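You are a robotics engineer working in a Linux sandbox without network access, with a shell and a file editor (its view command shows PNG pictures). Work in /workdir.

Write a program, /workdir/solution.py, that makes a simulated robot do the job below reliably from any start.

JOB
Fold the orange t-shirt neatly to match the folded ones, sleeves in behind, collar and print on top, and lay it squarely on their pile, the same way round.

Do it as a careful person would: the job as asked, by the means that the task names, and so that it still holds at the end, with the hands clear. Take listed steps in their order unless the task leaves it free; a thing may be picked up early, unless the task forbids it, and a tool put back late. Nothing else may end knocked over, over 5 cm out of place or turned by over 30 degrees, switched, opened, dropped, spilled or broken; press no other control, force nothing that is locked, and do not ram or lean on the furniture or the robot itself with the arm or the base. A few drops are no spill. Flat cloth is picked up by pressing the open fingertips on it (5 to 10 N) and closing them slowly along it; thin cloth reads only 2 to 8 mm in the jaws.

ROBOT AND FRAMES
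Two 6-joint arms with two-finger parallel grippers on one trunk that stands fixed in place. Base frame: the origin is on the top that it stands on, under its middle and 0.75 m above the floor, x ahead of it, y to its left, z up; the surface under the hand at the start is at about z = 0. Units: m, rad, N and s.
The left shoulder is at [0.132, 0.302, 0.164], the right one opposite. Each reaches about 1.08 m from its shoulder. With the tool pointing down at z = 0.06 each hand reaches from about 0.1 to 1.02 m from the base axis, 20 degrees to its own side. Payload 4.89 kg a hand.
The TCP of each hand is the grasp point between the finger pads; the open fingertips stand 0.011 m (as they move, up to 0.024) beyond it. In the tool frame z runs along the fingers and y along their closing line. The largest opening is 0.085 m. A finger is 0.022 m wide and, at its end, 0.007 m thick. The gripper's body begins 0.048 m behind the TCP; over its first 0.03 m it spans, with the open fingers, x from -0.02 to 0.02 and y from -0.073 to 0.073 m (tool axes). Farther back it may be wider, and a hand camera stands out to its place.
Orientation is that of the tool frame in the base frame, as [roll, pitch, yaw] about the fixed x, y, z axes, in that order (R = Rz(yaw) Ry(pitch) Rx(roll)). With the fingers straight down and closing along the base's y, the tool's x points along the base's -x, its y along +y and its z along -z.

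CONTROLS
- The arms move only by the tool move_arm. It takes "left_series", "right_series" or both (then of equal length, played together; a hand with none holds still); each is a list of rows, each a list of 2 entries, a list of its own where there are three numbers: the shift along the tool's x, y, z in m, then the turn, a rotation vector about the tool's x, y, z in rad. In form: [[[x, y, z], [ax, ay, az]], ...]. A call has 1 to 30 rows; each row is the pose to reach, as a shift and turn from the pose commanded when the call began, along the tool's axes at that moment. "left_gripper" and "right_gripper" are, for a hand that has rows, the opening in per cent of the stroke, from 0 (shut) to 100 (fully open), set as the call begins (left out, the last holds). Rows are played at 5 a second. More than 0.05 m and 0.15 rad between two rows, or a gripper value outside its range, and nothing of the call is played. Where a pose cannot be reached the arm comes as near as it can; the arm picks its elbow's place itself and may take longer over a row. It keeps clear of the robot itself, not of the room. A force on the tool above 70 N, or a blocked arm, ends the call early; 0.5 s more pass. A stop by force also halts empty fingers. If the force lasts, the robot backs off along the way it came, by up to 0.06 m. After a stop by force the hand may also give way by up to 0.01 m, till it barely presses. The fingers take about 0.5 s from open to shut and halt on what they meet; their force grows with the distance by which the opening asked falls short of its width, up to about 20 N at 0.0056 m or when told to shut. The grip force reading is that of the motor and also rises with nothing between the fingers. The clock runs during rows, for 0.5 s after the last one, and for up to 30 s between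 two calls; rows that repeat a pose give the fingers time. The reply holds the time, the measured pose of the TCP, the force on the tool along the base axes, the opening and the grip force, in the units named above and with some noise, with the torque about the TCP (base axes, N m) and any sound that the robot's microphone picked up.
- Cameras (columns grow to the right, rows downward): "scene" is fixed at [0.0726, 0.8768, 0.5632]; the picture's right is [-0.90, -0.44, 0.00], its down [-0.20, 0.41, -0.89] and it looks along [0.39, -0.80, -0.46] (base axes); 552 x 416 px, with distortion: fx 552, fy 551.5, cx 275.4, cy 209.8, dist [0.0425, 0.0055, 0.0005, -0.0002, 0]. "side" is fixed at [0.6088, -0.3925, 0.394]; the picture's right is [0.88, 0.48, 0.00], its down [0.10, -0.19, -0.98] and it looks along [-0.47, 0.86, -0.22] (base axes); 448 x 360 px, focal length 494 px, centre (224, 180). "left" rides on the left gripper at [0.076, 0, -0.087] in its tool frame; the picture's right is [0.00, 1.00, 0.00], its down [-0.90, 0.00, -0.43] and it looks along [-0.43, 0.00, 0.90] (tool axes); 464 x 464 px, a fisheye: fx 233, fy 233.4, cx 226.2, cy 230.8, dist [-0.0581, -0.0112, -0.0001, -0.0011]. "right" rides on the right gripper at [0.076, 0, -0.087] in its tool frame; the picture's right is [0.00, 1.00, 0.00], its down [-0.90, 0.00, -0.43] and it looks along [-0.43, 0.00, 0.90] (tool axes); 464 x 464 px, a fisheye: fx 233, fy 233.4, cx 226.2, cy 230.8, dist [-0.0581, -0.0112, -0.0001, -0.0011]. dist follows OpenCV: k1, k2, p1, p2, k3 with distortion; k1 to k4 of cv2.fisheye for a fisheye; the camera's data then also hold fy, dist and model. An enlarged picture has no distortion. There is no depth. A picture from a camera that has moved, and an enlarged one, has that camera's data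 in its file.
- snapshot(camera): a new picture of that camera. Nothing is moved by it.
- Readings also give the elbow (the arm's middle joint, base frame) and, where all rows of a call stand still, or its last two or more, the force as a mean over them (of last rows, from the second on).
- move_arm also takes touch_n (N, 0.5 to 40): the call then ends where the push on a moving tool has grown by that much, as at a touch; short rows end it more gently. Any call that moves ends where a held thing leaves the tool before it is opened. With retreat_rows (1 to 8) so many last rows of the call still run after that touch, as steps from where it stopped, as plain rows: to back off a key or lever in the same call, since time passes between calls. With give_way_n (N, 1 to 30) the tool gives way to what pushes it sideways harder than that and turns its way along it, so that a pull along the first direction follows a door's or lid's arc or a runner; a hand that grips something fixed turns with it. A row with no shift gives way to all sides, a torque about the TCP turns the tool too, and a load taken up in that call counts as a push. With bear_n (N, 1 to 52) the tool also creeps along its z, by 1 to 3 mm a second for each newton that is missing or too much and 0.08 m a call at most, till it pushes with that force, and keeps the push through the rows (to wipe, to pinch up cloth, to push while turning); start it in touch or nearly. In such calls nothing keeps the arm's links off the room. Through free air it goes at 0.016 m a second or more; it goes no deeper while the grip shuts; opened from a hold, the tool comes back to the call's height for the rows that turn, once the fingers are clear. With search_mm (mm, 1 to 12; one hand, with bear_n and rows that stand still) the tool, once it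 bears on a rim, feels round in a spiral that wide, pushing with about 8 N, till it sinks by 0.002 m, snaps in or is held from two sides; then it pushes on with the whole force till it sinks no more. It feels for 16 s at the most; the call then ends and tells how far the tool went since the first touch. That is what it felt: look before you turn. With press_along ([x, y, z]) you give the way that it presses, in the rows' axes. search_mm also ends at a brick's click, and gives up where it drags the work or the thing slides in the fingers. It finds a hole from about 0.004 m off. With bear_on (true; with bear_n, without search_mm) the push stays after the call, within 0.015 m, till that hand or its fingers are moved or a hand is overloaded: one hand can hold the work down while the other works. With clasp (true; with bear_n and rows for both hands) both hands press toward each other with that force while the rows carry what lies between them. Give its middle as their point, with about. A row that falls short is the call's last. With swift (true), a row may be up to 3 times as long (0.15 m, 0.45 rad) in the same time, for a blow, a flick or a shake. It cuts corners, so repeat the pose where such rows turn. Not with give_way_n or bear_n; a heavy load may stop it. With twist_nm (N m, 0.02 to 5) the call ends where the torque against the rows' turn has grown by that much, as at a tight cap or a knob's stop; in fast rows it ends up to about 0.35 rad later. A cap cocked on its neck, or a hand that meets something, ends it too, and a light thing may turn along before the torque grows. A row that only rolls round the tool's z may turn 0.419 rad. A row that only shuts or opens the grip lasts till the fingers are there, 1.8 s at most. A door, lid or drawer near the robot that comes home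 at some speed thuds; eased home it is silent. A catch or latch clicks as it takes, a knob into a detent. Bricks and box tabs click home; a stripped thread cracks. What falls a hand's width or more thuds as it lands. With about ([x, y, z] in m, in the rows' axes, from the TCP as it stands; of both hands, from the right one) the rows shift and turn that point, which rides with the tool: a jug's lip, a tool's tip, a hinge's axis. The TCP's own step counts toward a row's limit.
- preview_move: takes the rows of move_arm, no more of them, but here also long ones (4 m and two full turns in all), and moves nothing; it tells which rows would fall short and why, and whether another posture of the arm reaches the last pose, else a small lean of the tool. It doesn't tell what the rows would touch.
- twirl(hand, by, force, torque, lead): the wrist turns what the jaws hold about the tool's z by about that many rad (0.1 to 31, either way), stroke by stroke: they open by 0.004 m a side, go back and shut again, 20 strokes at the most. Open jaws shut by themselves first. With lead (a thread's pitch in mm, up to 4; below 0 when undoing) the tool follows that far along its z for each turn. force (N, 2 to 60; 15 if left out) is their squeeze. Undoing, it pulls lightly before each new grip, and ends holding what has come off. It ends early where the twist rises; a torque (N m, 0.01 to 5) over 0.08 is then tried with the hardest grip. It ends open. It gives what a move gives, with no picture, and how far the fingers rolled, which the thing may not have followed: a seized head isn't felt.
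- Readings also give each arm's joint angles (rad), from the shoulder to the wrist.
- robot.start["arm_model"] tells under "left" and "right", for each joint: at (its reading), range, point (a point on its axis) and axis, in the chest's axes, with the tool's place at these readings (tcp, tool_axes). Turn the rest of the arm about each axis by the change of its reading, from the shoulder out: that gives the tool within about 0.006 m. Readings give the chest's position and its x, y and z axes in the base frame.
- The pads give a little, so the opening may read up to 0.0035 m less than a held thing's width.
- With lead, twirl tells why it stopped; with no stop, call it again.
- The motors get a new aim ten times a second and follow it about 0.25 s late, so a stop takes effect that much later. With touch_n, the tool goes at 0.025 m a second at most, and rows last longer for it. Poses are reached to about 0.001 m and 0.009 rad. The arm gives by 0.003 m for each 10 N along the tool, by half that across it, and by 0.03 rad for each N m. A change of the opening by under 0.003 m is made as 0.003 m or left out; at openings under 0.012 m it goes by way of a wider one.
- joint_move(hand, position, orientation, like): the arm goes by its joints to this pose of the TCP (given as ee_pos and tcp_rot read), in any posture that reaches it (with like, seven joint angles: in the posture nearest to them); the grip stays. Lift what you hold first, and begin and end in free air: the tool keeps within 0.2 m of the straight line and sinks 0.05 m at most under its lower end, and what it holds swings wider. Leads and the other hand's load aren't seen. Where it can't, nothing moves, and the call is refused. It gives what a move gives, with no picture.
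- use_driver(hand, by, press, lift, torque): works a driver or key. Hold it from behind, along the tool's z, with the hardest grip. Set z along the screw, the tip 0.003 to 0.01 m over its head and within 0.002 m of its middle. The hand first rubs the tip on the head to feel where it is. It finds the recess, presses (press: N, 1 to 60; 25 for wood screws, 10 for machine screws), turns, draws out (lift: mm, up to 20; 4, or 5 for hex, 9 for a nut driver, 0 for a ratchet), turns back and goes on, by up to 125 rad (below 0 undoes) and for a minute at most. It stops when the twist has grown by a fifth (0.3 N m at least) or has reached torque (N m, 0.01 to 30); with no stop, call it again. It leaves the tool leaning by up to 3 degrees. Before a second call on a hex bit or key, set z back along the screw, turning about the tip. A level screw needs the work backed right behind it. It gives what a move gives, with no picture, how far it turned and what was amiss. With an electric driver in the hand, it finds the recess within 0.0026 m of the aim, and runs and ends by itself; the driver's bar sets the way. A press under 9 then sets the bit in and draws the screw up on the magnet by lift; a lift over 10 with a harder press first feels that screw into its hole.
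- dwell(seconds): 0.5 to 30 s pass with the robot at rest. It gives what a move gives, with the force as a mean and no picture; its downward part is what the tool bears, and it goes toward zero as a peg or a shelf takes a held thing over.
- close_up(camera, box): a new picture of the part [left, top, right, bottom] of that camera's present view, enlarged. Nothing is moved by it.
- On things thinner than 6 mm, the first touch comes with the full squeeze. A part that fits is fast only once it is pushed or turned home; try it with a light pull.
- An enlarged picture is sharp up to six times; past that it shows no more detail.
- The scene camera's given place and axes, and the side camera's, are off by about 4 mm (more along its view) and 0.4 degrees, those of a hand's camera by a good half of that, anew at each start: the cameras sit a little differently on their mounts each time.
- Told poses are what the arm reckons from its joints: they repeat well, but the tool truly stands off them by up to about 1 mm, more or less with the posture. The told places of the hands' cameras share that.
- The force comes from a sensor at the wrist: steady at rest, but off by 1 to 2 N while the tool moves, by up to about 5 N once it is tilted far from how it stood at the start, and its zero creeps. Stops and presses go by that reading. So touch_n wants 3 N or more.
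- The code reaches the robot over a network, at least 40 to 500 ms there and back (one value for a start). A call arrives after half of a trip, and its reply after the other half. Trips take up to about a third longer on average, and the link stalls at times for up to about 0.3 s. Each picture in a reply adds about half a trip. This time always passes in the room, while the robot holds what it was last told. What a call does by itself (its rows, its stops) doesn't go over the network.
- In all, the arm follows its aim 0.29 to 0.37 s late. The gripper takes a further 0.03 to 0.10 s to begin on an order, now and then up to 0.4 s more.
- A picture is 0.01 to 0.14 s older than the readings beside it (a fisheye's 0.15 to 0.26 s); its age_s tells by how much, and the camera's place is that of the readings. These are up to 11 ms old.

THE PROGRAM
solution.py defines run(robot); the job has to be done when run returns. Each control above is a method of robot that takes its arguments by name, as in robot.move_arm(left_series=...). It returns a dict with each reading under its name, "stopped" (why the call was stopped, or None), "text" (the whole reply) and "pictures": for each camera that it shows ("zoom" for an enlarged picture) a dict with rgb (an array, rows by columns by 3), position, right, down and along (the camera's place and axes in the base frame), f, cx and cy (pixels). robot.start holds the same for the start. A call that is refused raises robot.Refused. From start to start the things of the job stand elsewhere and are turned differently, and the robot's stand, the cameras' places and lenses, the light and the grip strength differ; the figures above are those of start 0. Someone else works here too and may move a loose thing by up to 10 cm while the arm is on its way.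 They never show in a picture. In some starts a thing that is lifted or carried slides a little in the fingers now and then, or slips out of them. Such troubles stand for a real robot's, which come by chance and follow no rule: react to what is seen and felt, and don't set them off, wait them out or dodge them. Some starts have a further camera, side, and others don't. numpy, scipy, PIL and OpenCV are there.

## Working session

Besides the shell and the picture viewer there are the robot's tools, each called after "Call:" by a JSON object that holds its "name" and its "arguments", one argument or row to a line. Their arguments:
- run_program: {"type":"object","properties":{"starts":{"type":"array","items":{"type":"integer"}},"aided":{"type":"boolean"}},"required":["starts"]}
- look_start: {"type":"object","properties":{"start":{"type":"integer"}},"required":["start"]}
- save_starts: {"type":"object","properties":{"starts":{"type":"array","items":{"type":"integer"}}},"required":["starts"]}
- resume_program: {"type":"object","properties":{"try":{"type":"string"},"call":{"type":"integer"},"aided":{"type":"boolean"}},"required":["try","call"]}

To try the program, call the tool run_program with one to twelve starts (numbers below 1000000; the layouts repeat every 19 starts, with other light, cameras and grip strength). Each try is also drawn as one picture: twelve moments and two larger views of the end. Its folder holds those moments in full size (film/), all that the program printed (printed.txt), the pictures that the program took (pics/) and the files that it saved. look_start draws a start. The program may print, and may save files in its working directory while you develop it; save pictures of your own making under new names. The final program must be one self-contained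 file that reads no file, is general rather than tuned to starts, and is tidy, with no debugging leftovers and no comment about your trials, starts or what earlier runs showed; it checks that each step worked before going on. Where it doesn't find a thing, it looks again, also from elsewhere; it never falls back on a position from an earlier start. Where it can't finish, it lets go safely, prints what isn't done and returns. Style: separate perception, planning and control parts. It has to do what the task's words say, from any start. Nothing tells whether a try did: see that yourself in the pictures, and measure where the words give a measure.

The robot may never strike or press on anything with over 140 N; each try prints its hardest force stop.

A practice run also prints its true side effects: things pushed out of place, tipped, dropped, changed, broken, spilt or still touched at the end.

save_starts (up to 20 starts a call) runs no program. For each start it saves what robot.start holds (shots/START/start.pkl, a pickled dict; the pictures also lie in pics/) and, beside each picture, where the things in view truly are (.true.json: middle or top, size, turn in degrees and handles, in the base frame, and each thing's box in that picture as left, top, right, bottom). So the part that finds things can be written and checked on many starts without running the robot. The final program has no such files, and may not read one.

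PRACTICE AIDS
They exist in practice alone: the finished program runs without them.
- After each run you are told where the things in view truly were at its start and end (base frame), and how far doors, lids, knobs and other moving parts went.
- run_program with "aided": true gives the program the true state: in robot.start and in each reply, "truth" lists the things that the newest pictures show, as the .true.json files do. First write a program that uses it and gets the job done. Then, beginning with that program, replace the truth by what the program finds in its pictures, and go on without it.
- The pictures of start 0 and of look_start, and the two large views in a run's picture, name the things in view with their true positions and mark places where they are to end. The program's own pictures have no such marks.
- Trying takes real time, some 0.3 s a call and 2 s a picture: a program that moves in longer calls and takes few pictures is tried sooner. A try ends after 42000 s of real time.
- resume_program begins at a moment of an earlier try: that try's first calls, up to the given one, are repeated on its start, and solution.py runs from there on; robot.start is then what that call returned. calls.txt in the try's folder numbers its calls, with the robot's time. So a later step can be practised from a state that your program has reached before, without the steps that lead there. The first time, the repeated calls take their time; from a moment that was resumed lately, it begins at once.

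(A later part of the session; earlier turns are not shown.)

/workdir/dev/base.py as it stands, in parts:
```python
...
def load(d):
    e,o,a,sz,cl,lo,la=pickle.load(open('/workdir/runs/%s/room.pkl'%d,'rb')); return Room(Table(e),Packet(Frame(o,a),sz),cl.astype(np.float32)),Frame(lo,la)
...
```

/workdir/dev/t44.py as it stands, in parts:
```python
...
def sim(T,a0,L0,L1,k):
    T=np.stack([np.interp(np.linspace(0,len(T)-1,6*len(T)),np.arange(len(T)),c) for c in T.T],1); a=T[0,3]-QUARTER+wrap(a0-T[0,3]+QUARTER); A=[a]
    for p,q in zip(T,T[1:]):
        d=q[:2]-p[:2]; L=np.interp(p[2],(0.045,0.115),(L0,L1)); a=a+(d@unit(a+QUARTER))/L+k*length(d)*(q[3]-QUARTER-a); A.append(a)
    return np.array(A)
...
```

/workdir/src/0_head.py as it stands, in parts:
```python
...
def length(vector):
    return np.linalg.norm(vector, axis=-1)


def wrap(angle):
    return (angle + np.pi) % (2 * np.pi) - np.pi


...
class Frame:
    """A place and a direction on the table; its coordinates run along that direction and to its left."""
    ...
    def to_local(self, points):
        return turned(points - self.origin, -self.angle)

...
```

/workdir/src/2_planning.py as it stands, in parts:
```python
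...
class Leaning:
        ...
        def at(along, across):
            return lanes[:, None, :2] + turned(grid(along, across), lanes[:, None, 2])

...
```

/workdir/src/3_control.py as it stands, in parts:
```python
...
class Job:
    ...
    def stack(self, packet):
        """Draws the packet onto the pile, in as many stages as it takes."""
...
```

```bash
cd /workdir; cat dev/wrap.py; cat dev/base.py; cat dev/ed.py; cat tools/score.py; cat dev/v4.py dev/b24.py; cat dev/t44.py
```

```text
# ---- development wrapper ----
import os as _os, sys as _sys, time as _time, pickle as _pickle, traceback as _tb, functools as _ft
_log=None; _n=[0]; _truth=[None]; _marks=[]; _imgs=[]; _job=[None]; _t=[0.0]
def _p(*a): print(*a,file=_log,flush=True)
def _r(x,n=3): return np.round(np.asarray(x,float),n).tolist()
class _Proxy:
    def __init__(s,r): s._r=r; s.start=r.start; s.Refused=r.Refused
    def __getattr__(s,name):
        f=getattr(s._r,name)
        def g(**k):
            t=_time.time(); _n[0]+=1
            try: r=f(**k)
            except Exception as e: _p('#%d REFUSED'%_n[0],name,e); raise
            if r.get('truth') is not None: _truth[0]=r['truth']
            if 't' in r: _t[0]=r['t']
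            if name=='move_arm':
                hs=[h for h in HANDS if h+'_series' in k]
                extra=[l[:260] for l in r['text'].split('\n') if not l.startswith(('t:','left_','right_','chest')) and 'joints allow' not in l and not l.startswith(('stops so far','hardest press')) and l!=r['stopped']]
                _p('  #%d t=%.1f (%.0fs) n=%d'%(_n[0],r['t'],_time.time()-t,len(k[hs[0]+'_series'])),*['%s=%s'%(a,v if isinstance(v,bool) else round(v,1)) for a,v in k.items() if 'series' not in a and a!='right_gripper' or a=='right_gripper' and len(hs)==1],
                   *['%s %s o=%.4f F=%s'%(h[0],_r(r[h+'_ee_pos']),r[h+'_opening'],r[h+'_force']) for h in hs],'STOP '+r['stopped'][:110] if r['stopped'] else '',*['NOTE '+e for e in extra if e.strip()])
            return r
        return g
def _tr():
    for t in _truth[0] or []:
        if t['name']=='orange t-shirt': _p('TRUTH c',t['centre'],'own',t.get('own_corners'),'neck',t.get('neck'),'open',t.get('lies_open'),'top',t.get('top_z'))
        elif 'folded' in t['name']: _p('PILE',{k:v for k,v in t.items() if k in('centre','top_z','turn','neck','corners')})
def _px(p): return tuple(int(round(v)) for v in (np.asarray(p)-MAP_CORNER)/CELL)
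def _save():
    if not _imgs: return
    im,c,label,k=_imgs[-1]; im=im.transpose(1,0,2)[::-1,::-1]; x,y=_px(c); R,C=MAP_CELLS-1-x,MAP_CELLS-1-y; r=160
    im=np.pad(im,((r,r),(r,r),(0,0)))[R:R+2*r,C:C+2*r].copy(); cv2.putText(im,'%s #%d'%(label,k),(3,14),0,0.5,(0,255,255),1)
    cv2.imwrite('v%02d.png'%len(_imgs),im)
def _mark(P,col,rad=1):
    if _imgs:
        for p in np.atleast_2d(P): cv2.circle(_imgs[-1][0],_px(p),rad,col,-1)
        _save()
def _wrap(owner,name,after=None,before=None):
    f=getattr(owner,name) if not isinstance(owner,dict) else owner[name]
    @_ft.wraps(f)
    def g(*a,**k):
        if before: before(*a,**k)
        t=_time.process_time()
        try: r=f(*a,**k)
        except Trouble as e: _p('TROUBLE in',name,':',e); raise
        if after: after(r,_time.process_time()-t,*a,**k)
        return r
    if isinstance(owner,dict): owner[name]=g
    else: setattr(owner,name,g)
_G=globals(); _views={}
def _after_cloths(r,dt,view,*a,**k):
    for c in r: _views[id(c)]=view
    while len(_views)>5: _views.pop(next(iter(_views)))
def _after_find(c,dt,*a,**k):
    v=_views[id(c)]; im=v.rgb[:,:,::-1].astype(np.uint8).copy(); im[~v.seen]=im[~v.seen]//2+np.uint8([60,0,0])
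    for p in c.outline[::3]: im[_px(p)[::-1]]=(0,255,0)
    _imgs.append((im,c.centre,_os.getcwd().split('start')[-1],_n[0])); _save()
    _p('FOUND v%02d #%d c=%s area=%.3f span=%.3f unseen=%.2f white=%d'%(len(_imgs),_n[0],_r(c.centre),c.area,c.span,c.unseen,len(c.white))); _tr()
    j=_job[0]
    if j.room is not None: _pickle.dump((j.table.edges,j.room.pile.frame.origin,j.room.pile.frame.angle,j.room.pile.size,np.minimum(j.room.clutter,9).astype(np.float16),j.lane.origin,j.lane.angle),open('room.pkl','wb'))
def _after_fit(r,dt,cloth,guess=None,folded=()):
    _p('FIT',folded,_r(r[0].origin),round(np.degrees(r[0].angle),1),'misfit %.3f'%r[1])
    if r[1]<0.05: _mark(r[0].to_base(shirt_outline(folded)),(255,255,0),0)
def _after_packet(r,dt,*a,**k):
    _p('PACKET',r and (_r(r.frame.origin),round(float(np.degrees(r.frame.angle)),1),_r(r.size)))
    if r: _mark(r.corners(),(255,255,0),2)
def _after_carry(r,dt,*a):
    move,c=r; _p('STEP',getattr(move,'name','?'),'after #%d t=%.0f'%(_n[0],_t[0]))
    _p('CARRY cost %.1f gap %.3f cpu %.1f'%(c.cost,c.gap,dt),*['%s %s yaw %.0f lean %s'%(h[0],_r(p[1,:2]),np.degrees(p[1,3]),_r(p[1,4:],2)) for h,p in c.paths.items()])
    for h,p in c.paths.items(): _mark(p[1,:2],(255,0,255) if h=='left' else (255,0,0),3)
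_wrap(_G,'find_cloths',_after_cloths); _wrap(Job,'find',_after_find); _wrap(_G,'fit_shirt',_after_fit); _wrap(_G,'fit_packet',_after_packet); _wrap(_G,'plan_carry',_after_carry)
_wrap(_G,'find_table',lambda r,dt,*a:_p('TABLE',['%.0f:%.3f%s'%(np.degrees(heading(n)),d,'w'*w) for n,d,w in r.edges]))
_wrap(_G,'plan_lane',lambda r,dt,*a:_p('LANE',_r(r.origin),round(np.degrees(r.angle))))
_wrap(_G,'plan_view',lambda r,dt,*a:_p('  view',r[0],_r(r[1][r[0]],2),'cpu %.1f'%dt))
_wrap(_G,'plan_transit',lambda r,dt,*a:dt>0.3 and _p('  transit cpu %.1f'%dt))
_wrap(_G,'has_moved',lambda r,dt,*a:r and _p('MOVED?'))
for _name in ('plan_draw_out','plan_corner_lift','plan_hem_lift','plan_side_fold','plan_half_fold','plan_tow'):
    _wrap(_G,_name,after=(lambda nm:lambda r,*a,**k:setattr(r,'name',nm))(_name))
_wrap(_G,'plan_retreat',lambda *a:_p('RETREAT'))
for _name in('grasp','travel','convey'): _wrap(Arms,_name)
_init=Job.__init__
def _newinit(s,r): _init(s,r); _job[0]=s
Job.__init__=_newinit
def _restore(job,path):
    e,o,a,sz,cl,lo,la=_pickle.load(open(path,'rb')); job.table=Table(e); job.room=Room(job.table,Packet(Frame(o,a),sz),cl.astype(np.float32)); job.lane=Frame(lo,la)
_run=run
def run(robot):
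    global _log
    _log=open('log.txt','w'); t=_time.time(); _p(_time.ctime())
    try: (_G.get('_resume') or _run)(_Proxy(robot))
    except Exception: _p(_tb.format_exc()); print('CRASH')
    print('%.0f s real, t=%.0f'%(_time.time()-t,_t[0]))
import sys,pickle,re,time,glob,os
sys.path.insert(0,'/workdir/tools')
for _f in sorted(glob.glob('/workdir/src/[0-3]_*.py')): exec(open(_f).read())
from montage import montage
np.set_printoptions(precision=3,suppress=True,linewidth=170)
def load(d):
    e,o,a,sz,cl,lo,la=pickle.load(open('/workdir/runs/%s/room.pkl'%d,'rb')); return Room(Table(e),Packet(Frame(o,a),sz),cl.astype(np.float32)),Frame(lo,la)
RUN={}
for _d in sorted(glob.glob('/workdir/runs/0*_start*/room.pkl')):
    _d=_d.split('/')[-2]
    if _d[:3]>='018': RUN[int(_d.split('start')[1])%19]=_d
def room_of(i):
    e,o,a,sz,cl,hc=pickle.load(open('/workdir/dev/rooms.pkl','rb'))[i]; return Room(Table(e),Packet(Frame(o,a),sz),distance_from(cl))
poses={'left':np.array([0.36,0.36,0.42,0,0,0]),'right':np.array([0.3,0.04,0.42,0,0,0])}
def why(c,table,lim=0.018):
    B={h:arm_balls(h,p) for h,p in c.paths.items()}; out=[]
    for h,(b,sl) in B.items():
        arm=b[:,ARM_BALLS]; R=BALL_RADII[ARM_BALLS]
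        for n,g in (('post',post_gap(arm)-BERTH_RADII[ARM_BALLS]),('win',table.window_gap(arm)-R),('slack',sl[:,None]),('own',ball_gap(b[:,WRIST_BALLS],BERTH_RADII[WRIST_BALLS]+0.007,b[:,NEAR_BALLS],BERTH_RADII[NEAR_BALLS])[:,None])):
            k,j=np.unravel_index(g.argmin(),g.shape)
            if g.min()<lim: out.append('%s %s %.3f k%d/%d b%d'%(h[0],n,g.min(),k,len(g),j+7))
    if len(B)==2:
        d=length(B['left'][0][:,:,None]-B['right'][0][:,None])-BERTH_RADII[:,None]-BERTH_RADII
        if d.min()<lim: out.append('apart %.3f k%d b%d b%d'%(d.min(),*np.unravel_index(d.argmin(),d.shape)))
    return out
def packets(d):
    return [(lambda v:Packet(Frame(np.array(v[0]),np.radians(v[1])),np.array(v[2])))(eval(l[7:])) for l in open('/workdir/runs/%s/log.txt'%d) if l.startswith('PACKET (')]
def truths(d):
    return [dict(c=np.array(eval(m[1])),own=np.array(eval(m[2])),neck=np.array(eval(m[3])),top=float(m[5])) for m in re.finditer(r'TRUTH c (\[.*?\]) own (\[\[.*?\]\]) neck (\[.*?\]) open (\S+) top (\S+)',open('/workdir/runs/%s/log.txt'%d).read())]
import json, top as _top
def picture(png):
    j=json.load(open(png[:-4]+'.json')); j['rgb']=cv2.imread(png)[:,:,::-1]; return j
FAR=[np.full((len(BALL_RADII),3),9.0)]*2
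def view_of(png,level):
    j=picture(png); v=View(j,FAR,level)
    R=np.array([j['right'],j['down'],j['along']]).T@np.array([(0,1,0),(-0.903,0,-0.43),(-0.43,0,0.903)]); tcp=np.array(j['position'])-R@CAMERA_PLACE
    g=np.zeros((len(BALL_RADII),3))+9; g[-len(GRIPPER):]=tcp+(GRIPPER[:,:3]+0.05*np.outer(GRIPPER[:,3],(0,1,0)))@R.T
    return View(j,[g,FAR[0]],level)
def cloth_of(d,f,level,without=True):
    room,lane=load(d); v=view_of(f['png'],level); cs=find_cloths(v,room.table,room.pile if without else None)
    return (min(cs,key=lambda c:length(c.centre-f['c'])) if cs else None),v,room,lane
H,V,P,C='/workdir/src/0_head.py','/workdir/src/1_perception.py','/workdir/src/2_planning.py','/workdir/src/3_control.py'
def sub(f,a,b):
    s=open(f).read(); assert s.count(a)==1,(a,s.count(a)); open(f,'w').write(s.replace(a,b))
def block(f,first,until,new):
    s=open(f).read(); assert s.count(first)==1,(first,s.count(first)); i=s.index(first); j=s.index(until,i+1) if until else len(s); open(f,'w').write(s[:i]+new+s[j:])
# score.py run dirs...: pose of the finished shirt against the pile, from the print and the outline
exec(open('/workdir/dev/base.py').read())
def white_map(f,frame,z,half=0.14,n=140):
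    im=_top.top(f['png'],frame.origin,half,z,n,frame.angle).astype(np.float32); r=(im[...,2]-im[...,1])/(im[...,2]+im[...,1]+10)
    r=r-np.percentile(r[35:115,45:95],4); r/=np.percentile(r[35:115,45:95],85); return np.clip(1-r,0,1).astype(np.float32)
def register(T,I):
    best=(-1,)
    for a in np.arange(-24,24.1,1.0):
        M=cv2.getRotationMatrix2D((69.5,69.5),a,1); R=cv2.warpAffine(I,M,(140,140),borderMode=cv2.BORDER_REPLICATE)
        s=cv2.matchTemplate(R,T[42:108,44:96],cv2.TM_CCOEFF_NORMED); _,v,_,(x,y)=cv2.minMaxLoc(s)
        if v>best[0]: best=(v,a,x-44,y-42)
    v,a,dx,dy=best; ang=-np.radians(a); return v,ang,turned((-dy*0.002,-dx*0.002),ang)
def stages(d):
    p='/workdir/runs/'+d; L=[l for l in open(p+'/log.txt').read().split('\n') if not l.startswith('  ')]; F={f['v']:f for f in _top.founds(p)}; out=[]; step=None; v=None
    for l in L:
        if l.startswith('STEP') and 'retreat' not in l: step=l.split()[1]
        m=re.match(r'FOUND v(\d+)',l)
        if m: v=int(m[1])
        if l.startswith('PACKET') and step in('plan_half_fold','plan_tow'):
            k=eval(l[7:]); out.append((step,F[v],k and Packet(Frame(np.array(k[0]),np.radians(k[1])),np.array(k[2]))))
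    return out
def score(d):
    S=stages(d); room,lane=load(d); H=[s for s in S if s[0]=='plan_half_fold' and s[2]]; W=[s for s in S if s[0]=='plan_tow']
    if len(H)<2 or not W: return None
    (_,f0,pk),(_,fp,pile)=H[-2:]; src=W[-2] if len(W)>1 and W[-2][2] else H[-2]
    T=white_map(src[1],src[2].frame,0.028); v,a,s=register(T,white_map(W[-1][1],pile.frame,0.068))
    _,ap,sp=register(white_map(fp,pile.frame,0.042),white_map(f0,pk.frame,0.028))
    top=Packet(Frame(s,a),src[2].size); err=np.abs(top.corners()-Packet(Frame(np.zeros(2),0),pile.size).corners()).max()
    c=cloth_of(d,W[-1][1],0.045,False)[0]; out=box_distance(pile.frame.to_local(c.outline),pile.size).max()
    return dict(legs=len(W),size=pk.size,print=sp[1],match=v,shift=s,angle=np.degrees(a),corner=err,out=out,src=src[2],pile=pile,room=room)
if __name__=='__main__':
    for d in sys.argv[1:]:
        d=d.rstrip('/').split('/')[-1]; r=score(d)
        if r: print('%s L%-2d legs %d size %s print %+.3f | match %.2f shift %s angle %+3.0f corner %.3f out %.3f | turn %+.0f'%(d[:3]+' '+d[9:].rjust(4),int(d[9:])%19,r['legs'],r['size'],r['print'],r['match'],r['shift'],r['angle'],r['corner'],r['out'],np.degrees(wrap(r['pile'].frame.angle-r['src'].frame.angle))))
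        else: print(d,'-')
_S=int(_os.getcwd().split('start')[-1])
_V=VARIANTS.get(_S,{})
# forced turn-over
_spread0=Job.spread
def _spread(s):
    f=_spread0(s)
    if _V.pop('turn',None):
        _p('FORCE turn-over'); fu=_G['is_face_up']; _G['is_face_up']=lambda *a:True
        m=plan_spreading(s.shirt,f,s.lane); _G['is_face_up']=fu
        s.perform(*m); s.find_shirt(s.lane.to_base(grid((0,0.44),(-0.23,0.23)))); return _spread0(s)
    return f
Job.spread=_spread
# letting go in mid-carry
_cur=[None]; _carry0=Arms.carry
def _carry(s,carry,move,table):
    _cur[0]=move.name; return _carry0(s,carry,move,table)
Arms.carry=_carry
_convey0=Arms.convey
def _convey(s,paths,all_hands=False):
    if _cur[0] in _V:
        share,which=_V.pop(_cur[0]); n=len(next(iter(paths.values()))); k=max(1,int(n*share)); _p('FORCE drop',_cur[0],k,n)
        s.follow(part(paths,slice(k))); hs=[list(paths)[i] for i in which]
        s.follow({h:[s.poses[h]]*2 for h in hs},0.04); s.follow({h:s.poses[h]+(0,0,0.03,0,0,0) for h in hs}); s.hold(hs,0.0)
        if all_hands or not s.holding(paths): return False
        _convey0(s,part(paths,slice(k,None)),all_hands); return False
    return _convey0(s,paths,all_hands)
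Arms.convey=_convey
_check0=Job.check_stack
def _check(s):
    _check0(s)
    if _V.get('pat'):
        f=s.room.pile.frame; a=s.arms; h=min(HANDS,key=lambda h:length(a.poses[h][:2]-f.origin)); y=a.poses[h][3]; y=f.angle+QUARTER+np.pi*round((y-f.angle-QUARTER)/np.pi)
        P=lambda u,v,z:np.array([*f.to_base((u,v)),z,y,0,0]); pts=grid((-0.075,-0.01,0.06),(-0.03,0.03))
        a.travel({h:P(*pts[0],0.13)},s.table,0.07); _p('PAT')
        for u,v in pts:
            a.follow({h:[P(u,v,0.115),P(u,v,0.085),P(u,v,0.064),P(u,v,0.064)]}); a.follow({h:[P(u,v,0.115)]})
        _check0(s)
Job.check_stack=_check
VARIANTS={285:{'turn':1},287:{'turn':1},290:{'plan_hem_lift':(0.4,[0])},294:{'plan_half_fold':(0.45,[1])},298:{'plan_side_fold':(0.5,[0]),'pat':1},299:{'plan_tow':(0.75,[0])},297:{'pat':1},0:{'turn':1,'pat':1,'plan_half_fold':(0.45,[1])}}
exec(open('/workdir/dev/base.py').read())
D=pickle.load(open('/workdir/dev/tows.pkl','rb'))
def sim(T,a0,L0,L1,k):
    T=np.stack([np.interp(np.linspace(0,len(T)-1,6*len(T)),np.arange(len(T)),c) for c in T.T],1); a=T[0,3]-QUARTER+wrap(a0-T[0,3]+QUARTER); A=[a]
    for p,q in zip(T,T[1:]):
        d=q[:2]-p[:2]; L=np.interp(p[2],(0.045,0.115),(L0,L1)); a=a+(d@unit(a+QUARTER))/L+k*length(d)*(q[3]-QUARTER-a); A.append(a)
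    return np.array(A)
def res(x): return np.array([np.degrees(wrap(sim(d['T'],d['a0'],*x)[-1]-d['a1'])) for d in D])
if __name__=='__main__':
  for name,f,x0 in (('L',lambda x:(x[0],x[0],0),[0.14]),('L0L1',lambda x:(x[0],x[1],0),[0.14,0.14]),('Lk',lambda x:(x[0],x[0],x[1]),[0.14,1]),('all',lambda x:x,[0.14,0.14,1])):
    r=optimize.least_squares(lambda x:res(f(x)),x0,loss='soft_l1',f_scale=3); e=res(f(r.x)); last=np.array([d['last'] for d in D]); print(name,r.x,'rms last %.1f first %.1f'%(np.sqrt(np.mean(e[last]**2)),np.sqrt(np.mean(e[~last]**2))))
  for d,x in zip(D,e):
    P=Frame(*d['pile'][:2]); print('%s L%d%s e%+.0f got%+.0f;'%(d['run'][9:],int(d['run'][9:])%19,'' if d['last'] else '*',x,np.degrees(wrap(d['a1']-(d['T'][-1,3]-QUARTER if not d['last'] else P.angle+np.pi)))),end=' ')
```

```bash
cd /workdir; cat tools/pick.py tools/seq.py tools/lg.sh; ls dev tools; python tools/score.py runs/024_* runs/023_* runs/022_*; ls runs/024_start297
```

```text
# pick.py px dirs... : last flat, last narrow, packet and final picture of each run -> viz/a.png
import sys,re,cv2,numpy as np
sys.path.insert(0,'/workdir/tools')
from top import top,founds,montage
w=int(sys.argv[1]); ims=[]
for d in sys.argv[2:]:
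    L=open(d+'/log.txt').read().split('\n'); F={f['v']:f for f in founds(d)}; last=None; prev=None; pick={}
    for l in L:
        m=re.match(r'FOUND v(\d+)',l)
        if m:
            v=int(m[1])
            if last=='plan_hem_lift' : pick[0]=v
            if last=='plan_side_fold': pick[1]=v
            if last=='plan_half_fold': pick[2]=v
            if last=='plan_tow': pick[3]=v
            last=None
        if l.startswith('STEP'): last=l.split()[1]
    for k in range(4):
        f=F.get(pick.get(k))
        if f is None: ims.append(np.zeros((w,w,3),np.uint8)); continue
        im=top(f['png'],f['c'],max(0.16,f['span']/2+0.01),f['z'],w,f['ang'])
        cv2.putText(im,'%s v%d #%d'%(d.split('start')[-1],f['v'],f['call']),(3,14),0,0.5,(0,255,255),1); ims.append(im)
cv2.imwrite('/workdir/viz/a.png',montage(ims,4,w))
# seq.py px cols run:first:last ... : top-down crops in the lane's direction, as a grid -> viz/a.png
import sys,re,cv2,numpy as np
sys.path.insert(0,'/workdir/tools')
from top import top,founds,montage
w,cols=int(sys.argv[1]),int(sys.argv[2]); ims=[]
for a in sys.argv[3:]:
    d,sel=a.split(':'); d='/workdir/runs/'+d; L=open(d+'/log.txt').read(); m=re.search(r'LANE \[(.*?), (.*?)\] (\S+)',L); ang=np.radians(float(m[3]))
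    want=[v for p in sel.split(',') for v in range(int(p.split('-')[0]),int(p.split('-')[-1])+1)]
    for f in founds(d):
        if f['v'] not in want: continue
        half=max(0.17,f['span']/2+0.02); im=top(f['png'],f['c'],half,f['z'],w,ang)
        nxt=L.split('FOUND v%02d'%f['v'])[1].split('FOUND')[0]; st=re.search(r'STEP plan_(\w+)',nxt)
        for h,x,y in re.findall(r' ([lr]) \[(\S+), (\S+)\] yaw',nxt):
            p=np.array([float(x),float(y)])-f['c']; u,v=p@(np.cos(ang),np.sin(ang)),p@(-np.sin(ang),np.cos(ang))
            cv2.circle(im,(int(w/2-v/half*w/2),int(w/2-u/half*w/2)),4,(255,0,255) if h=='l' else (255,0,0),-1)
        cv2.putText(im,'%s v%d %s'%(d.split('start')[-1],f['v'],st[1][:6] if st else ''),(3,14),0,0.5,(0,255,255),1); ims.append(im)
cv2.imwrite('/workdir/viz/a.png',montage(ims,cols,w))
#!/bin/bash
# lg.sh run first_call last_call : compact log between two calls
awk -v a=$2 -v b=$3 '{ if (match($0,/^  #[0-9]+/)) n=substr($0,4,RLENGTH-3)+0; if (n>=a && n<=b) print }' /workdir/runs/$1/log.txt | grep -v '^TRUTH\|^PILE\|^  view\|^  transit' | sed -E 's/ t=[0-9.]+ \([0-9]+s\)//; s/(left|right)_gripper/g/; s/, /,/g; s/ +/ /g' | cut -c1-${4:-200}
dev:
__pycache__
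arm.py
b24.py
base.py
cal.py
cal2.py
e11.py
e14.py
e30.py
e31.py
e33.py
e36.py
e37.py
e39.py
ed.py
lib.py
mock.py
mockall.sh
rooms.pkl
survey.py
t1.py
t10.py
t11.py
t12.py
t13.py
t14.py
t15.py
t16.py
t17.py
t18.py
t2.py
t20.py
t21.py
t22.py
t23.py
t24.py
t25.py
t26.py
t27.py
t28.py
t29.py
t3.py
t30.py
t31.py
t32.py
t34.py
t35.py
t38.py
t39.py
t4.py
t40.py
t41.py
t42.py
t43.py
t44.py
t5.py
t6.py
t7.py
t8.py
t9.py
tows.pkl
v1.py
v2.py
v3.py
v4.py
wrap.py
x_dump.py

tools:
__pycache__
cam.py
frames.py
hem.py
last
lg.sh
montage.py
pick.py
score.py
seq.py
sheet.py
top.py
xs.py
024  285 L0  legs 1 size [0.204 0.201] print +0.024 | match 0.74 shift [-0.004  0.002] angle  +1 corner 0.016 out 0.016 | turn -77
024  287 L2  legs 1 size [0.196 0.194] print -0.006 | match 0.83 shift [-0.012  0.005] angle  +3 corner 0.025 out 0.019 | turn -87
024  288 L3  legs 2 size [0.2   0.183] print -0.010 | match 0.85 shift [-0.002 -0.004] angle  +2 corner 0.008 out 0.009 | turn -50
024  289 L4  legs 2 size [0.194 0.182] print +0.006 | match 0.60 shift [ 0.002 -0.   ] angle  -1 corner 0.007 out 0.026 | turn -46
024  290 L5  legs 1 size [0.201 0.196] print -0.002 | match 0.82 shift [-0.002 -0.004] angle  -6 corner 0.023 out 0.025 | turn -79
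024_start292 -
024  293 L8  legs 2 size [0.205 0.199] print -0.006 | match 0.73 shift [-0.008 -0.008] angle  -1 corner 0.021 out 0.031 | turn -68
024  294 L9  legs 1 size [0.205 0.188] print -0.006 | match 0.63 shift [-0.002 -0.   ] angle  +3 corner 0.012 out 0.019 | turn -74
024  297 L12 legs 1 size [0.201 0.184] print -0.008 | match 0.77 shift [-0.01  -0.017] angle  -6 corner 0.033 out 0.038 | turn -102
024  298 L13 legs 2 size [0.213 0.195] print +0.002 | match 0.78 shift [ 0.006 -0.008] angle  +1 corner 0.014 out 0.018 | turn -1
024  299 L14 legs 1 size [0.201 0.184] print -0.004 | match 0.91 shift [ 0.026 -0.006] angle  +1 corner 0.031 out 0.203 | turn -81
024  300 L15 legs 2 size [0.209 0.182] print -0.010 | match 0.90 shift [-0.006 -0.004] angle  -1 corner 0.008 out 0.007 | turn -63
023  247 L0  legs 1 size [0.2   0.179] print -0.004 | match 0.86 shift [-0.004  0.004] angle  -1 corner 0.009 out 0.011 | turn -68
023  250 L3  legs 2 size [0.207 0.182] print -0.026 | match 0.96 shift [-0.005  0.013] angle +13 corner 0.038 out 0.030 | turn -50
023  254 L7  legs 1 size [0.205 0.19 ] print -0.002 | match 0.77 shift [-0.002  0.002] angle  +3 corner 0.015 out 0.014 | turn -56
023_start258 -
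023  259 L12 legs 1 size [0.205 0.191] print -0.032 | match 0.78 shift [-0.004 -0.004] angle  +4 corner 0.020 out 0.019 | turn -88
023  261 L14 legs 1 size [0.207 0.183] print -0.002 | match 0.66 shift [-0.002 -0.004] angle  +1 corner 0.011 out 0.023 | turn -76
023  268 L2  legs 1 size [0.211 0.184] print -0.024 | match 0.89 shift [-0.01   0.003] angle  +3 corner 0.015 out 0.013 | turn -66
023  270 L4  legs 2 size [0.207 0.181] print -0.030 | match 0.95 shift [-0.002 -0.006] angle  +3 corner 0.014 out 0.014 | turn -44
023  274 L8  legs 2 size [0.208 0.186] print -0.028 | match 0.71 shift [0.003 0.009] angle +10 corner 0.029 out 0.024 | turn -59
023_start281 -
023  283 L17 legs 1 size [0.207 0.192] print -0.012 | match 0.82 shift [-0.01 -0.01] angle  -2 corner 0.022 out 0.022 | turn -65
023  284 L18 legs 1 size [0.21  0.189] print -0.026 | match 0.92 shift [-0.004 -0.004] angle  +3 corner 0.016 out 0.019 | turn -71
022  152 L0  legs 1 size [0.212 0.176] print -0.002 | match 0.79 shift [0.002 0.   ] angle  +1 corner 0.006 out 0.016 | turn -75
022  153 L1  legs 1 size [0.208 0.192] print -0.016 | match 0.83 shift [-0.006 -0.008] angle  -2 corner 0.019 out 0.022 | turn -66
022  156 L4  legs 2 size [0.204 0.177] print -0.008 | match 0.92 shift [-0.006  0.022] angle  +5 corner 0.035 out 0.031 | turn -39
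022  174 L3  legs 2 size [0.191 0.187] print -0.027 | match 0.80 shift [-0.011  0.019] angle  +8 corner 0.034 out 0.038 | turn -49
022  179 L8  legs 2 size [0.215 0.183] print +0.004 | match 0.69 shift [-0.008  0.024] angle  +4 corner 0.031 out 0.023 | turn -60
022  181 L10 legs 1 size [0.207 0.189] print -0.010 | match 0.86 shift [-0.006  0.004] angle  +4 corner 0.019 out 0.034 | turn -76
022  197 L7  legs 1 size [0.191 0.189] print +0.002 | match 0.76 shift [-0.018  0.   ] angle  +5 corner 0.036 out 0.011 | turn -52
022_start203 -
022_start206 -
022_start221 -
022_start224 -
022  226 L17 legs 1 size [0.197 0.195] print -0.012 | match 0.79 shift [-0.008  0.003] angle  +4 corner 0.021 out 0.025 | turn -69
calls.txt
film
film.png
log.txt
pics
printed.txt
room.pkl
solution.py
v01.png
v02.png
v03.png
v04.png
v05.png
v06.png
v07.png
v08.png
v09.png
v10.png
v11.png
v12.png
v13.png
v14.png
```

```bash
cd /workdir; for r in 024_start288 024_start300 024_start297 024_start298; do echo $r; grep -E '^(TRUTH|PILE|PACKET)' runs/$r/log.txt | tail -n 7 | cut -c1-330; cat runs/$r/printed.txt | tail -n 12 | cut -c1-600; done; ls shots | head -30; cat shots/0/pics/000_scene.true.json 2>/dev/null | head -c 3000
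```

```text
024_start288
PILE {'centre': [-0.223, -0.031, 0.031]}
PILE {'centre': [-0.22, -0.037, 0.01]}
PACKET ([-0.046, -0.243], 2.7, [0.201, 0.175])
TRUTH c [-0.243, -0.02, 0.057] own [[-0.138, -0.079, 0.054], [-0.227, -0.118, 0.061], [-0.292, -0.067, 0.05], [-0.247, -0.016, 0.058]] neck [-0.198, -0.094, 0.065] open 0.25 top 0.088
PILE {'centre': [-0.223, -0.031, 0.031]}
PILE {'centre': [-0.22, -0.037, 0.01]}
PACKET ([-0.228, -0.031], -47.1, [0.204, 0.173])
2977 s real, t=222
024_start300
PACKET ([-0.2, -0.051], -53.8, [0.207, 0.175])
TRUTH c [-0.058, -0.271, 0.013] own [[0.028, -0.223, 0.01], [0.036, -0.285, 0.011], [-0.035, -0.324, 0.009], [-0.034, -0.298, 0.009]] neck [0.049, -0.265, 0.008] open 0.26 top 0.036
PACKET ([-0.054, -0.27], 9.2, [0.206, 0.178])
TRUTH c [-0.209, -0.047, 0.057] own [[-0.122, -0.096, 0.053], [-0.172, -0.131, 0.052], [-0.243, -0.089, 0.051], [-0.221, -0.078, 0.051]] neck [-0.154, -0.136, 0.051] open 0.23 top 0.089
PILE {'centre': [-0.198, -0.055, 0.031]}
PILE {'centre': [-0.197, -0.065, 0.01]}
PACKET ([-0.204, -0.051], -53.3, [0.202, 0.172])
4151 s real, t=259
024_start297
PILE {'centre': [0.187, -0.068, 0.031]}
PILE {'centre': [0.193, -0.067, 0.01]}
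PACKET ([0.184, -0.069], 2.1, [0.205, 0.172])
TRUTH c [0.182, -0.084, 0.055] own [[0.293, -0.058, 0.049], [0.284, -0.143, 0.048], [0.176, -0.129, 0.051], [0.168, -0.023, 0.052]] neck [0.283, -0.1, 0.049] open 0.27 top 0.082
PILE {'centre': [0.187, -0.068, 0.031]}
PILE {'centre': [0.193, -0.067, 0.01]}
PACKET ([0.187, -0.085], -2.5, [0.207, 0.188])
Not done: the shirt does not lie squarely on the pile.
4177 s real, t=294
024_start298
PILE {'centre': [0.135, -0.206, 0.031]}
PILE {'centre': [0.141, -0.206, 0.01]}
PACKET ([0.132, -0.213], -18.5, [0.208, 0.186])
TRUTH c [0.131, -0.209, 0.058] own [[0.229, -0.194, 0.052], [0.199, -0.276, 0.05], [0.124, -0.222, 0.051], [0.136, -0.238, 0.046]] neck [0.234, -0.235, 0.049] open 0.25 top 0.087
PILE {'centre': [0.135, -0.206, 0.031]}
PILE {'centre': [0.141, -0.206, 0.01]}
PACKET ([0.132, -0.213], -18.7, [0.208, 0.186])
2586 s real, t=203
0
1
10
11
12
13
14
15
16
17
18
2
3
4
5
6
7
8
9
{"time_s": 0.0, "things": [{"name": "orange t-shirt", "centre": [0.285, 0.34, 0.034], "corners": [[0.237, 0.27, 0.008], [0.349, 0.259, 0.011], [0.326, 0.431, 0.007], [0.214, 0.434, 0.003]], "top_z": 0.113, "own_corners": [[0.365, 0.335, 0.001], [0.293, 0.332, 0.001], [0.243, 0.441, 0.001], [0.331, 0.273, 0.001]], "lies_open": 0.18, "neck": [0.206, 0.361, 0.01], "box": [245, 305, 366, 420]}, {"name": "window handle", "centre": [0.779, 0.006, 0.377], "handles": [[0.771, 0.006, 0.338]], "moves": "turns", "axis": [-1.0, 0.0, 0.0], "pivot": [0.813, 0.006, 0.418], "now": 0.0, "shut_open": [0.0, 90.0], "box": [144, 54, 154, 78]}]}
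```

View /workdir/runs/024_start300/film.png

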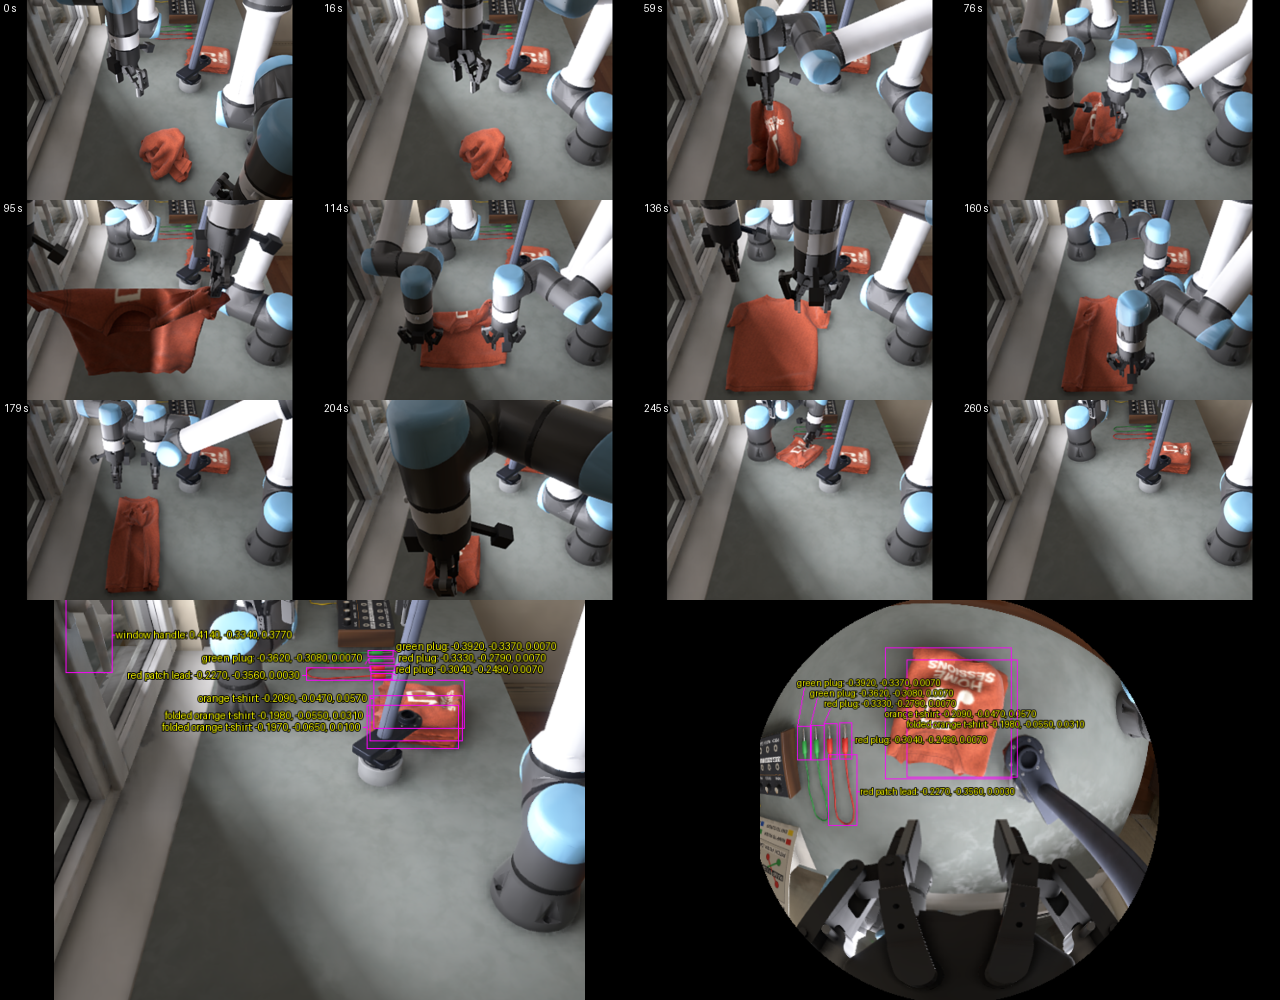

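```bash
cd /workdir; python - <<'E'
import json,glob
seen=0
for f in sorted(glob.glob('shots/*/pics/*.true.json')):
    for t in json.load(open(f))['things']:
        if 'folded' in t['name'] and seen<6: print(f,t); seen+=1
E
ls runs/024_start300/pics | head -20; cat runs/024_start300/printed.txt; python tools/pick.py 240 runs/024_start288 runs/024_start300 runs/024_start298 runs/024_start297 runs/024_start293
```

```text
shots/12/pics/000_left.true.json {'name': 'folded orange t-shirt', 'centre': [0.185, -0.069, 0.031], 'size': [0.189, 0.229, 0.021], 'yaw': -89.0, 'tilt': 0, 'foot_top_z': [0.021, 0.042], 'box': [-3, 35, 83, 155]}
shots/12/pics/000_left.true.json {'name': 'folded orange t-shirt', 'centre': [0.193, -0.067, 0.01], 'size': [0.189, 0.229, 0.021], 'yaw': -90.0, 'tilt': 0, 'foot_top_z': [-0.002, 0.022], 'box': [10, 39, 84, 147]}
shots/12/pics/000_right.true.json {'name': 'folded orange t-shirt', 'centre': [0.185, -0.069, 0.031], 'size': [0.189, 0.229, 0.021], 'yaw': -89.0, 'tilt': 0, 'foot_top_z': [0.021, 0.042], 'box': [86, 19, 214, 138]}
shots/12/pics/000_right.true.json {'name': 'folded orange t-shirt', 'centre': [0.193, -0.067, 0.01], 'size': [0.189, 0.229, 0.021], 'yaw': -90.0, 'tilt': 0, 'foot_top_z': [-0.002, 0.022], 'box': [118, 26, 214, 132]}
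shots/12/pics/000_scene.true.json {'name': 'folded orange t-shirt', 'centre': [0.185, -0.069, 0.031], 'size': [0.189, 0.229, 0.021], 'yaw': -89.0, 'tilt': 0, 'foot_top_z': [0.021, 0.042], 'box': [448, 215, 555, 301]}
shots/12/pics/000_scene.true.json {'name': 'folded orange t-shirt', 'centre': [0.193, -0.067, 0.01], 'size': [0.189, 0.229, 0.021], 'yaw': -90.0, 'tilt': 0, 'foot_top_z': [-0.002, 0.022], 'box': [548, 299, 555, 314]}
000_left.json
000_left.png
000_right.json
000_right.png
000_scene.json
000_scene.png
000_side.json
000_side.png
002_left.json
002_left.png
003_right.json
003_right.png
006_right.json
006_right.png
008_left.json
008_left.png
011_right.json
011_right.png
014_left.json
014_left.png
4151 s real, t=259
```

View /workdir/viz/a.png

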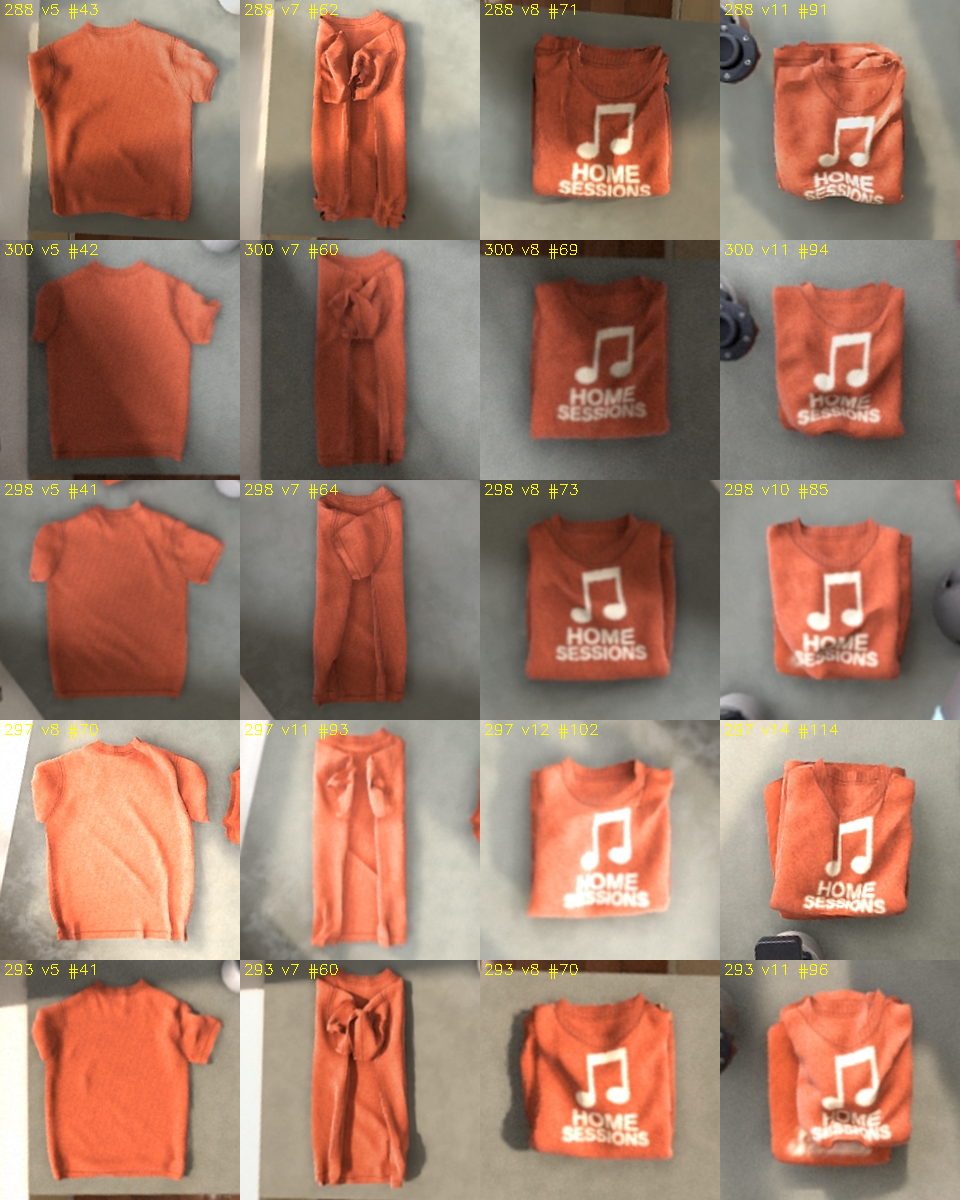

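```bash
cd /workdir; export OMP_NUM_THREADS=1 OPENBLAS_NUM_THREADS=1; cat dev/t43.py; cat dev/t42.py; cat > dev/t45.py <<'E'
exec(open('/workdir/dev/t44.py').read().split("if __name__")[0])
rows=[]
for d in D:
    if not d['last']: continue
    T=d['T']; A=sim(T,d['a0'],0.15,0.15,0); P=Frame(*d['pile'][:2])
    Tn=np.stack([np.interp(np.linspace(0,len(T)-1,6*len(T)),np.arange(len(T)),c) for c in T.T],1)
    way=np.concatenate([[0],np.cumsum(length(np.diff(Tn[:,:2],axis=0)))]); rem=way[-1]-way
    e=np.degrees(wrap(A-P.angle-np.pi)); at=lambda r:np.interp(-r,-rem,e)
    L=open('/workdir/runs/%s/log.txt'%d['run']).read(); piles=[np.array(eval(m)) for m in re.findall(r"PILE \{'centre': (\[.*?\])",L)]; top=[p for p in piles if p[2]>0.025]
    drag=P.to_local(top[-1][:2])-P.to_local(top[0][:2]) if top else np.zeros(2)
    rows.append((at(0.2),'%s L%-2d way %.2f head@.3 %+4.0f .2 %+4.0f .1 %+4.0f end %+3.0f got %+3.0f drag %s'%(d['run'][:3]+d['run'][9:].rjust(4),int(d['run'][9:])%19,way[-1],at(0.3),at(0.2),at(0.1),e[-1],np.degrees(wrap(d['a1']-P.angle-np.pi)),drag)))
for r in sorted(rows): print(r[1])
E
python dev/t45.py
```

```text
exec(open('/workdir/tools/score.py').read().split("if __name__")[0])
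DATA=[]
for p in sorted(glob.glob('/workdir/runs/02[0234]_start*')):
    d=p.split('/')[-1]; txt=open(p+'/log.txt').read()
    if d in('024_start299','024_start298','024_start289'): continue
    try: r=score(d)
    except Exception as e: print(d,'err',e); continue
    if not r or r['match']<0.6: continue
    if 'left the tool' in txt.split('STEP plan_tow',1)[1]: continue
    S=stages(d); H=[s for s in S if s[0]=='plan_half_fold' and s[2]]; W=[s for s in S if s[0]=='plan_tow']
    src=[H[-2][2]]+[s[2] for s in W[:-1]]; pile=H[-1][2]
    if any(s is None for s in src): continue
    G={'__name__':'x'}; code=open(p+'/solution.py').read().split('# ---- development wrapper')[0]; exec(code,G)
    room,_=load(d); R=G['Room'](G['Table'](room.table.edges),G['Packet'](G['Frame'](pile.frame.origin,pile.frame.angle),pile.size),room.clutter)
    ends=[W[k][2].frame for k in range(len(src)-1)]+[Frame(pile.frame.to_base(r['shift']),pile.frame.angle+np.radians(r['angle']))]
    segs=txt.split('STEP plan_tow')[1:]; segs=[s for s in segs if re.search(r'gripper=0.0',s)]
    for k,(pk,end) in enumerate(zip(src,ends)):
        m=G['plan_tow'](G['Packet'](G['Frame'](pk.frame.origin,pk.frame.angle),pk.size),R)
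        rel=re.findall(r'[lr] \[(\S+), (\S+), (\S+)\] o=0\.00',segs[k])[-1]; rel=np.array(list(map(float,rel)))
        T=min((o[0] for o in m.options),key=lambda T:length(T[-1,:2]-rel[:2]))
        if length(T[-1,:2]-rel[:2])>0.01: print(d,k,'no match'); continue
        DATA.append(dict(run=d,leg=k,last=k==len(src)-1,T=T,a0=pk.frame.angle+np.pi,a1=end.angle+np.pi,c1=end.origin,size=pk.size,pile=(pile.frame.origin,pile.frame.angle,pile.size)))
pickle.dump(DATA,open('/workdir/dev/tows.pkl','wb')); print(len(DATA))
exec(open('/workdir/tools/score.py').read().split("if __name__")[0])
def draw(room,packet,label,w=380):
    c=(room.pile.frame.origin*0.6+packet.frame.origin*0.4); half=0.42; px=lambda p:np.round(np.stack([w/2-(p[...,1]-c[1])/half*w/2,w/2-(p[...,0]-c[0])/half*w/2],-1)).astype(np.int32)
    u=np.linspace(half,-half,w); P=c+np.dstack(np.meshgrid(u,u,indexing='ij')); im=np.full((w,w,3),235,np.uint8); im[room.table.inside(P)<0]=170; im[room.free(P)<0]=60
    cv2.fillPoly(im,[px(room.pile.corners())],(90,150,250)); m=plan_tow(packet,room); T=m.options[0][0]
    for k in list(range(0,len(T),3))+[len(T)-1]:
        t=T[k]; F=Frame(t[:2],t[3]-QUARTER); col=(0,0,255) if t[2]>0.1 else (0,140,0) if t[2]>0.06 else (200,0,0)
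        cv2.polylines(im,[px(F.to_base(np.array([(0.008,0.09),(0.008,-0.09),(-0.2,-0.09),(-0.2,0.09)])))],True,col,1)
    cv2.polylines(im,[px(T[:,:2])],False,(0,0,0),2)
    for o in m.options[1:]: cv2.circle(im,tuple(map(int,px(o[0][-1,:2]))),5,(255,0,255),-1)
    cv2.putText(im,label,(3,14),0,0.5,(0,0,0),1); return im
def sources(d):
    S=stages(d); H=[s for s in S if s[0]=='plan_half_fold' and s[2]]; W=[s for s in S if s[0]=='plan_tow' and s[2]][:-1]; room,_=load(d); room.pile=H[-1][2]
    return room,[H[-2][2]]+[s[2] for s in W]
if __name__=='__main__':
    ims=[]
    for d in sys.argv[1:]:
        room,src=sources(d); ims+=[draw(room,p,d[9:]+' L%d'%(int(d[9:])%19)) for p in src]
    cv2.imwrite('/workdir/viz/a.png',montage(ims,4,380))
022 197 L7  way 0.82 head@.3   +9 .2   -4 .1   -9 end  -1 got  +5 drag [0. 0.]
023 254 L7  way 0.80 head@.3  +10 .2   -3 .1   -9 end  -1 got  +3 drag [0. 0.]
020 121 L7  way 0.82 head@.3  +10 .2   -3 .1   -9 end  -0 got  -4 drag [-0.027  0.003]
024 297 L12 way 0.78 head@.3  +24 .2   +1 .1   -2 end  -3 got  -6 drag [0.002 0.001]
024 294 L9  way 0.87 head@.3  +16 .2   +3 .1   -1 end  -1 got  +3 drag [-0.001 -0.   ]
020  88 L12 way 0.89 head@.3  +18 .2   +3 .1   +2 end  +1 got  -4 drag [-0.012  0.001]
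022 153 L1  way 0.89 head@.3  +15 .2   +3 .1   +1 end  +1 got  -2 drag [-0.001 -0.   ]
020 112 L17 way 0.86 head@.3  +16 .2   +3 .1   +1 end  +1 got -11 drag [0. 0.]
022 156 L4  way 0.33 head@.3  +30 .2   +3 .1   +1 end  +1 got  +5 drag [-0.021 -0.001]
022 226 L17 way 0.87 head@.3  +17 .2   +3 .1   +1 end  +1 got  +4 drag [0. 0.]
023 283 L17 way 0.85 head@.3  +19 .2   +4 .1   +1 end  +1 got  -2 drag [-0.007  0.   ]
024 287 L2  way 0.86 head@.3  +16 .2   +4 .1   -5 end  -2 got  +3 drag [0. 0.]
020  85 L9  way 0.86 head@.3  +16 .2   +5 .1   -1 end  +1 got  +7 drag [-0.064 -0.005]
023 261 L14 way 0.89 head@.3  +21 .2   +5 .1   +1 end  +1 got  +1 drag [-0.001 -0.001]
023 268 L2  way 0.85 head@.3  +18 .2   +5 .1   -6 end  -0 got  +3 drag [0. 0.]
023 284 L18 way 0.86 head@.3  +21 .2   +6 .1   +0 end  +1 got  +3 drag [0. 0.]
023 259 L12 way 0.65 head@.3  +35 .2   +6 .1   +2 end  +1 got  +4 drag [-0.002  0.   ]
024 288 L3  way 0.37 head@.3  +42 .2   +6 .1   -2 end  -3 got  +2 drag [0. 0.]
022 181 L10 way 0.89 head@.3  +26 .2   +7 .1   +3 end  +1 got  +4 drag [-0.001  0.   ]
022 174 L3  way 0.33 head@.3  +39 .2   +8 .1   +3 end  +2 got  +8 drag [0. 0.]
023 250 L3  way 0.33 head@.3  +40 .2   +8 .1   +4 end  +3 got +13 drag [0. 0.]
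024 293 L8  way 0.50 head@.3  +47 .2  +10 .1   -7 end  -9 got  -1 drag [-0.029  0.015]
020  95 L0  way 1.04 head@.3  +30 .2  +11 .1   +4 end  +1 got  -6 drag [0. 0.]
023 274 L8  way 0.33 head@.3  +46 .2  +11 .1   +5 end  +4 got +10 drag [0. 0.]
022 179 L8  way 0.33 head@.3  +48 .2  +12 .1   +6 end  +4 got  +4 drag [-0.009 -0.   ]
024 300 L15 way 0.34 head@.3  +50 .2  +13 .1   +1 end  -1 got  -1 drag [-0.001  0.001]
022 152 L0  way 0.89 head@.3  +52 .2  +21 .1   +6 end  +3 got  +1 drag [-0.009  0.   ]
023 247 L0  way 0.88 head@.3  +56 .2  +25 .1   +8 end  +3 got  -1 drag [0. 0.]
024 290 L5  way 0.86 head@.3  +64 .2  +29 .1   +6 end  +1 got  -6 drag [-0.008  0.002]
024 285 L0  way 0.84 head@.3  +69 .2  +34 .1   +8 end  +1 got  +1 drag [-0.001 -0.   ]
```

```bash
cd /workdir; for r in 009 010 011 012 013 014; do echo == $r; ls runs/${r}_start38 | tr '\n' ' '; grep -n -A28 '^def _resume' runs/${r}_start38/solution.py | cut -c1-220 | head -40; done 2>&1 | head -150
```

```text
== 009
calls.txt film film.png log.txt pics printed.txt solution.py == 010
calls.txt film film.png log.txt o_f1.png o_f2.png pics printed.txt solution.py == 011
calls.txt film film.png log.txt o_f2.png o_f3.png o_pile.png pics printed.txt solution.py == 012
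calls.txt film film.png log.txt o_pile.png pics printed.txt solution.py == 013
calls.txt film film.png log.txt o_pile.png pics printed.txt solution.py == 014
calls.txt film film.png log.txt o_pile.png pics printed.txt solution.py 
```

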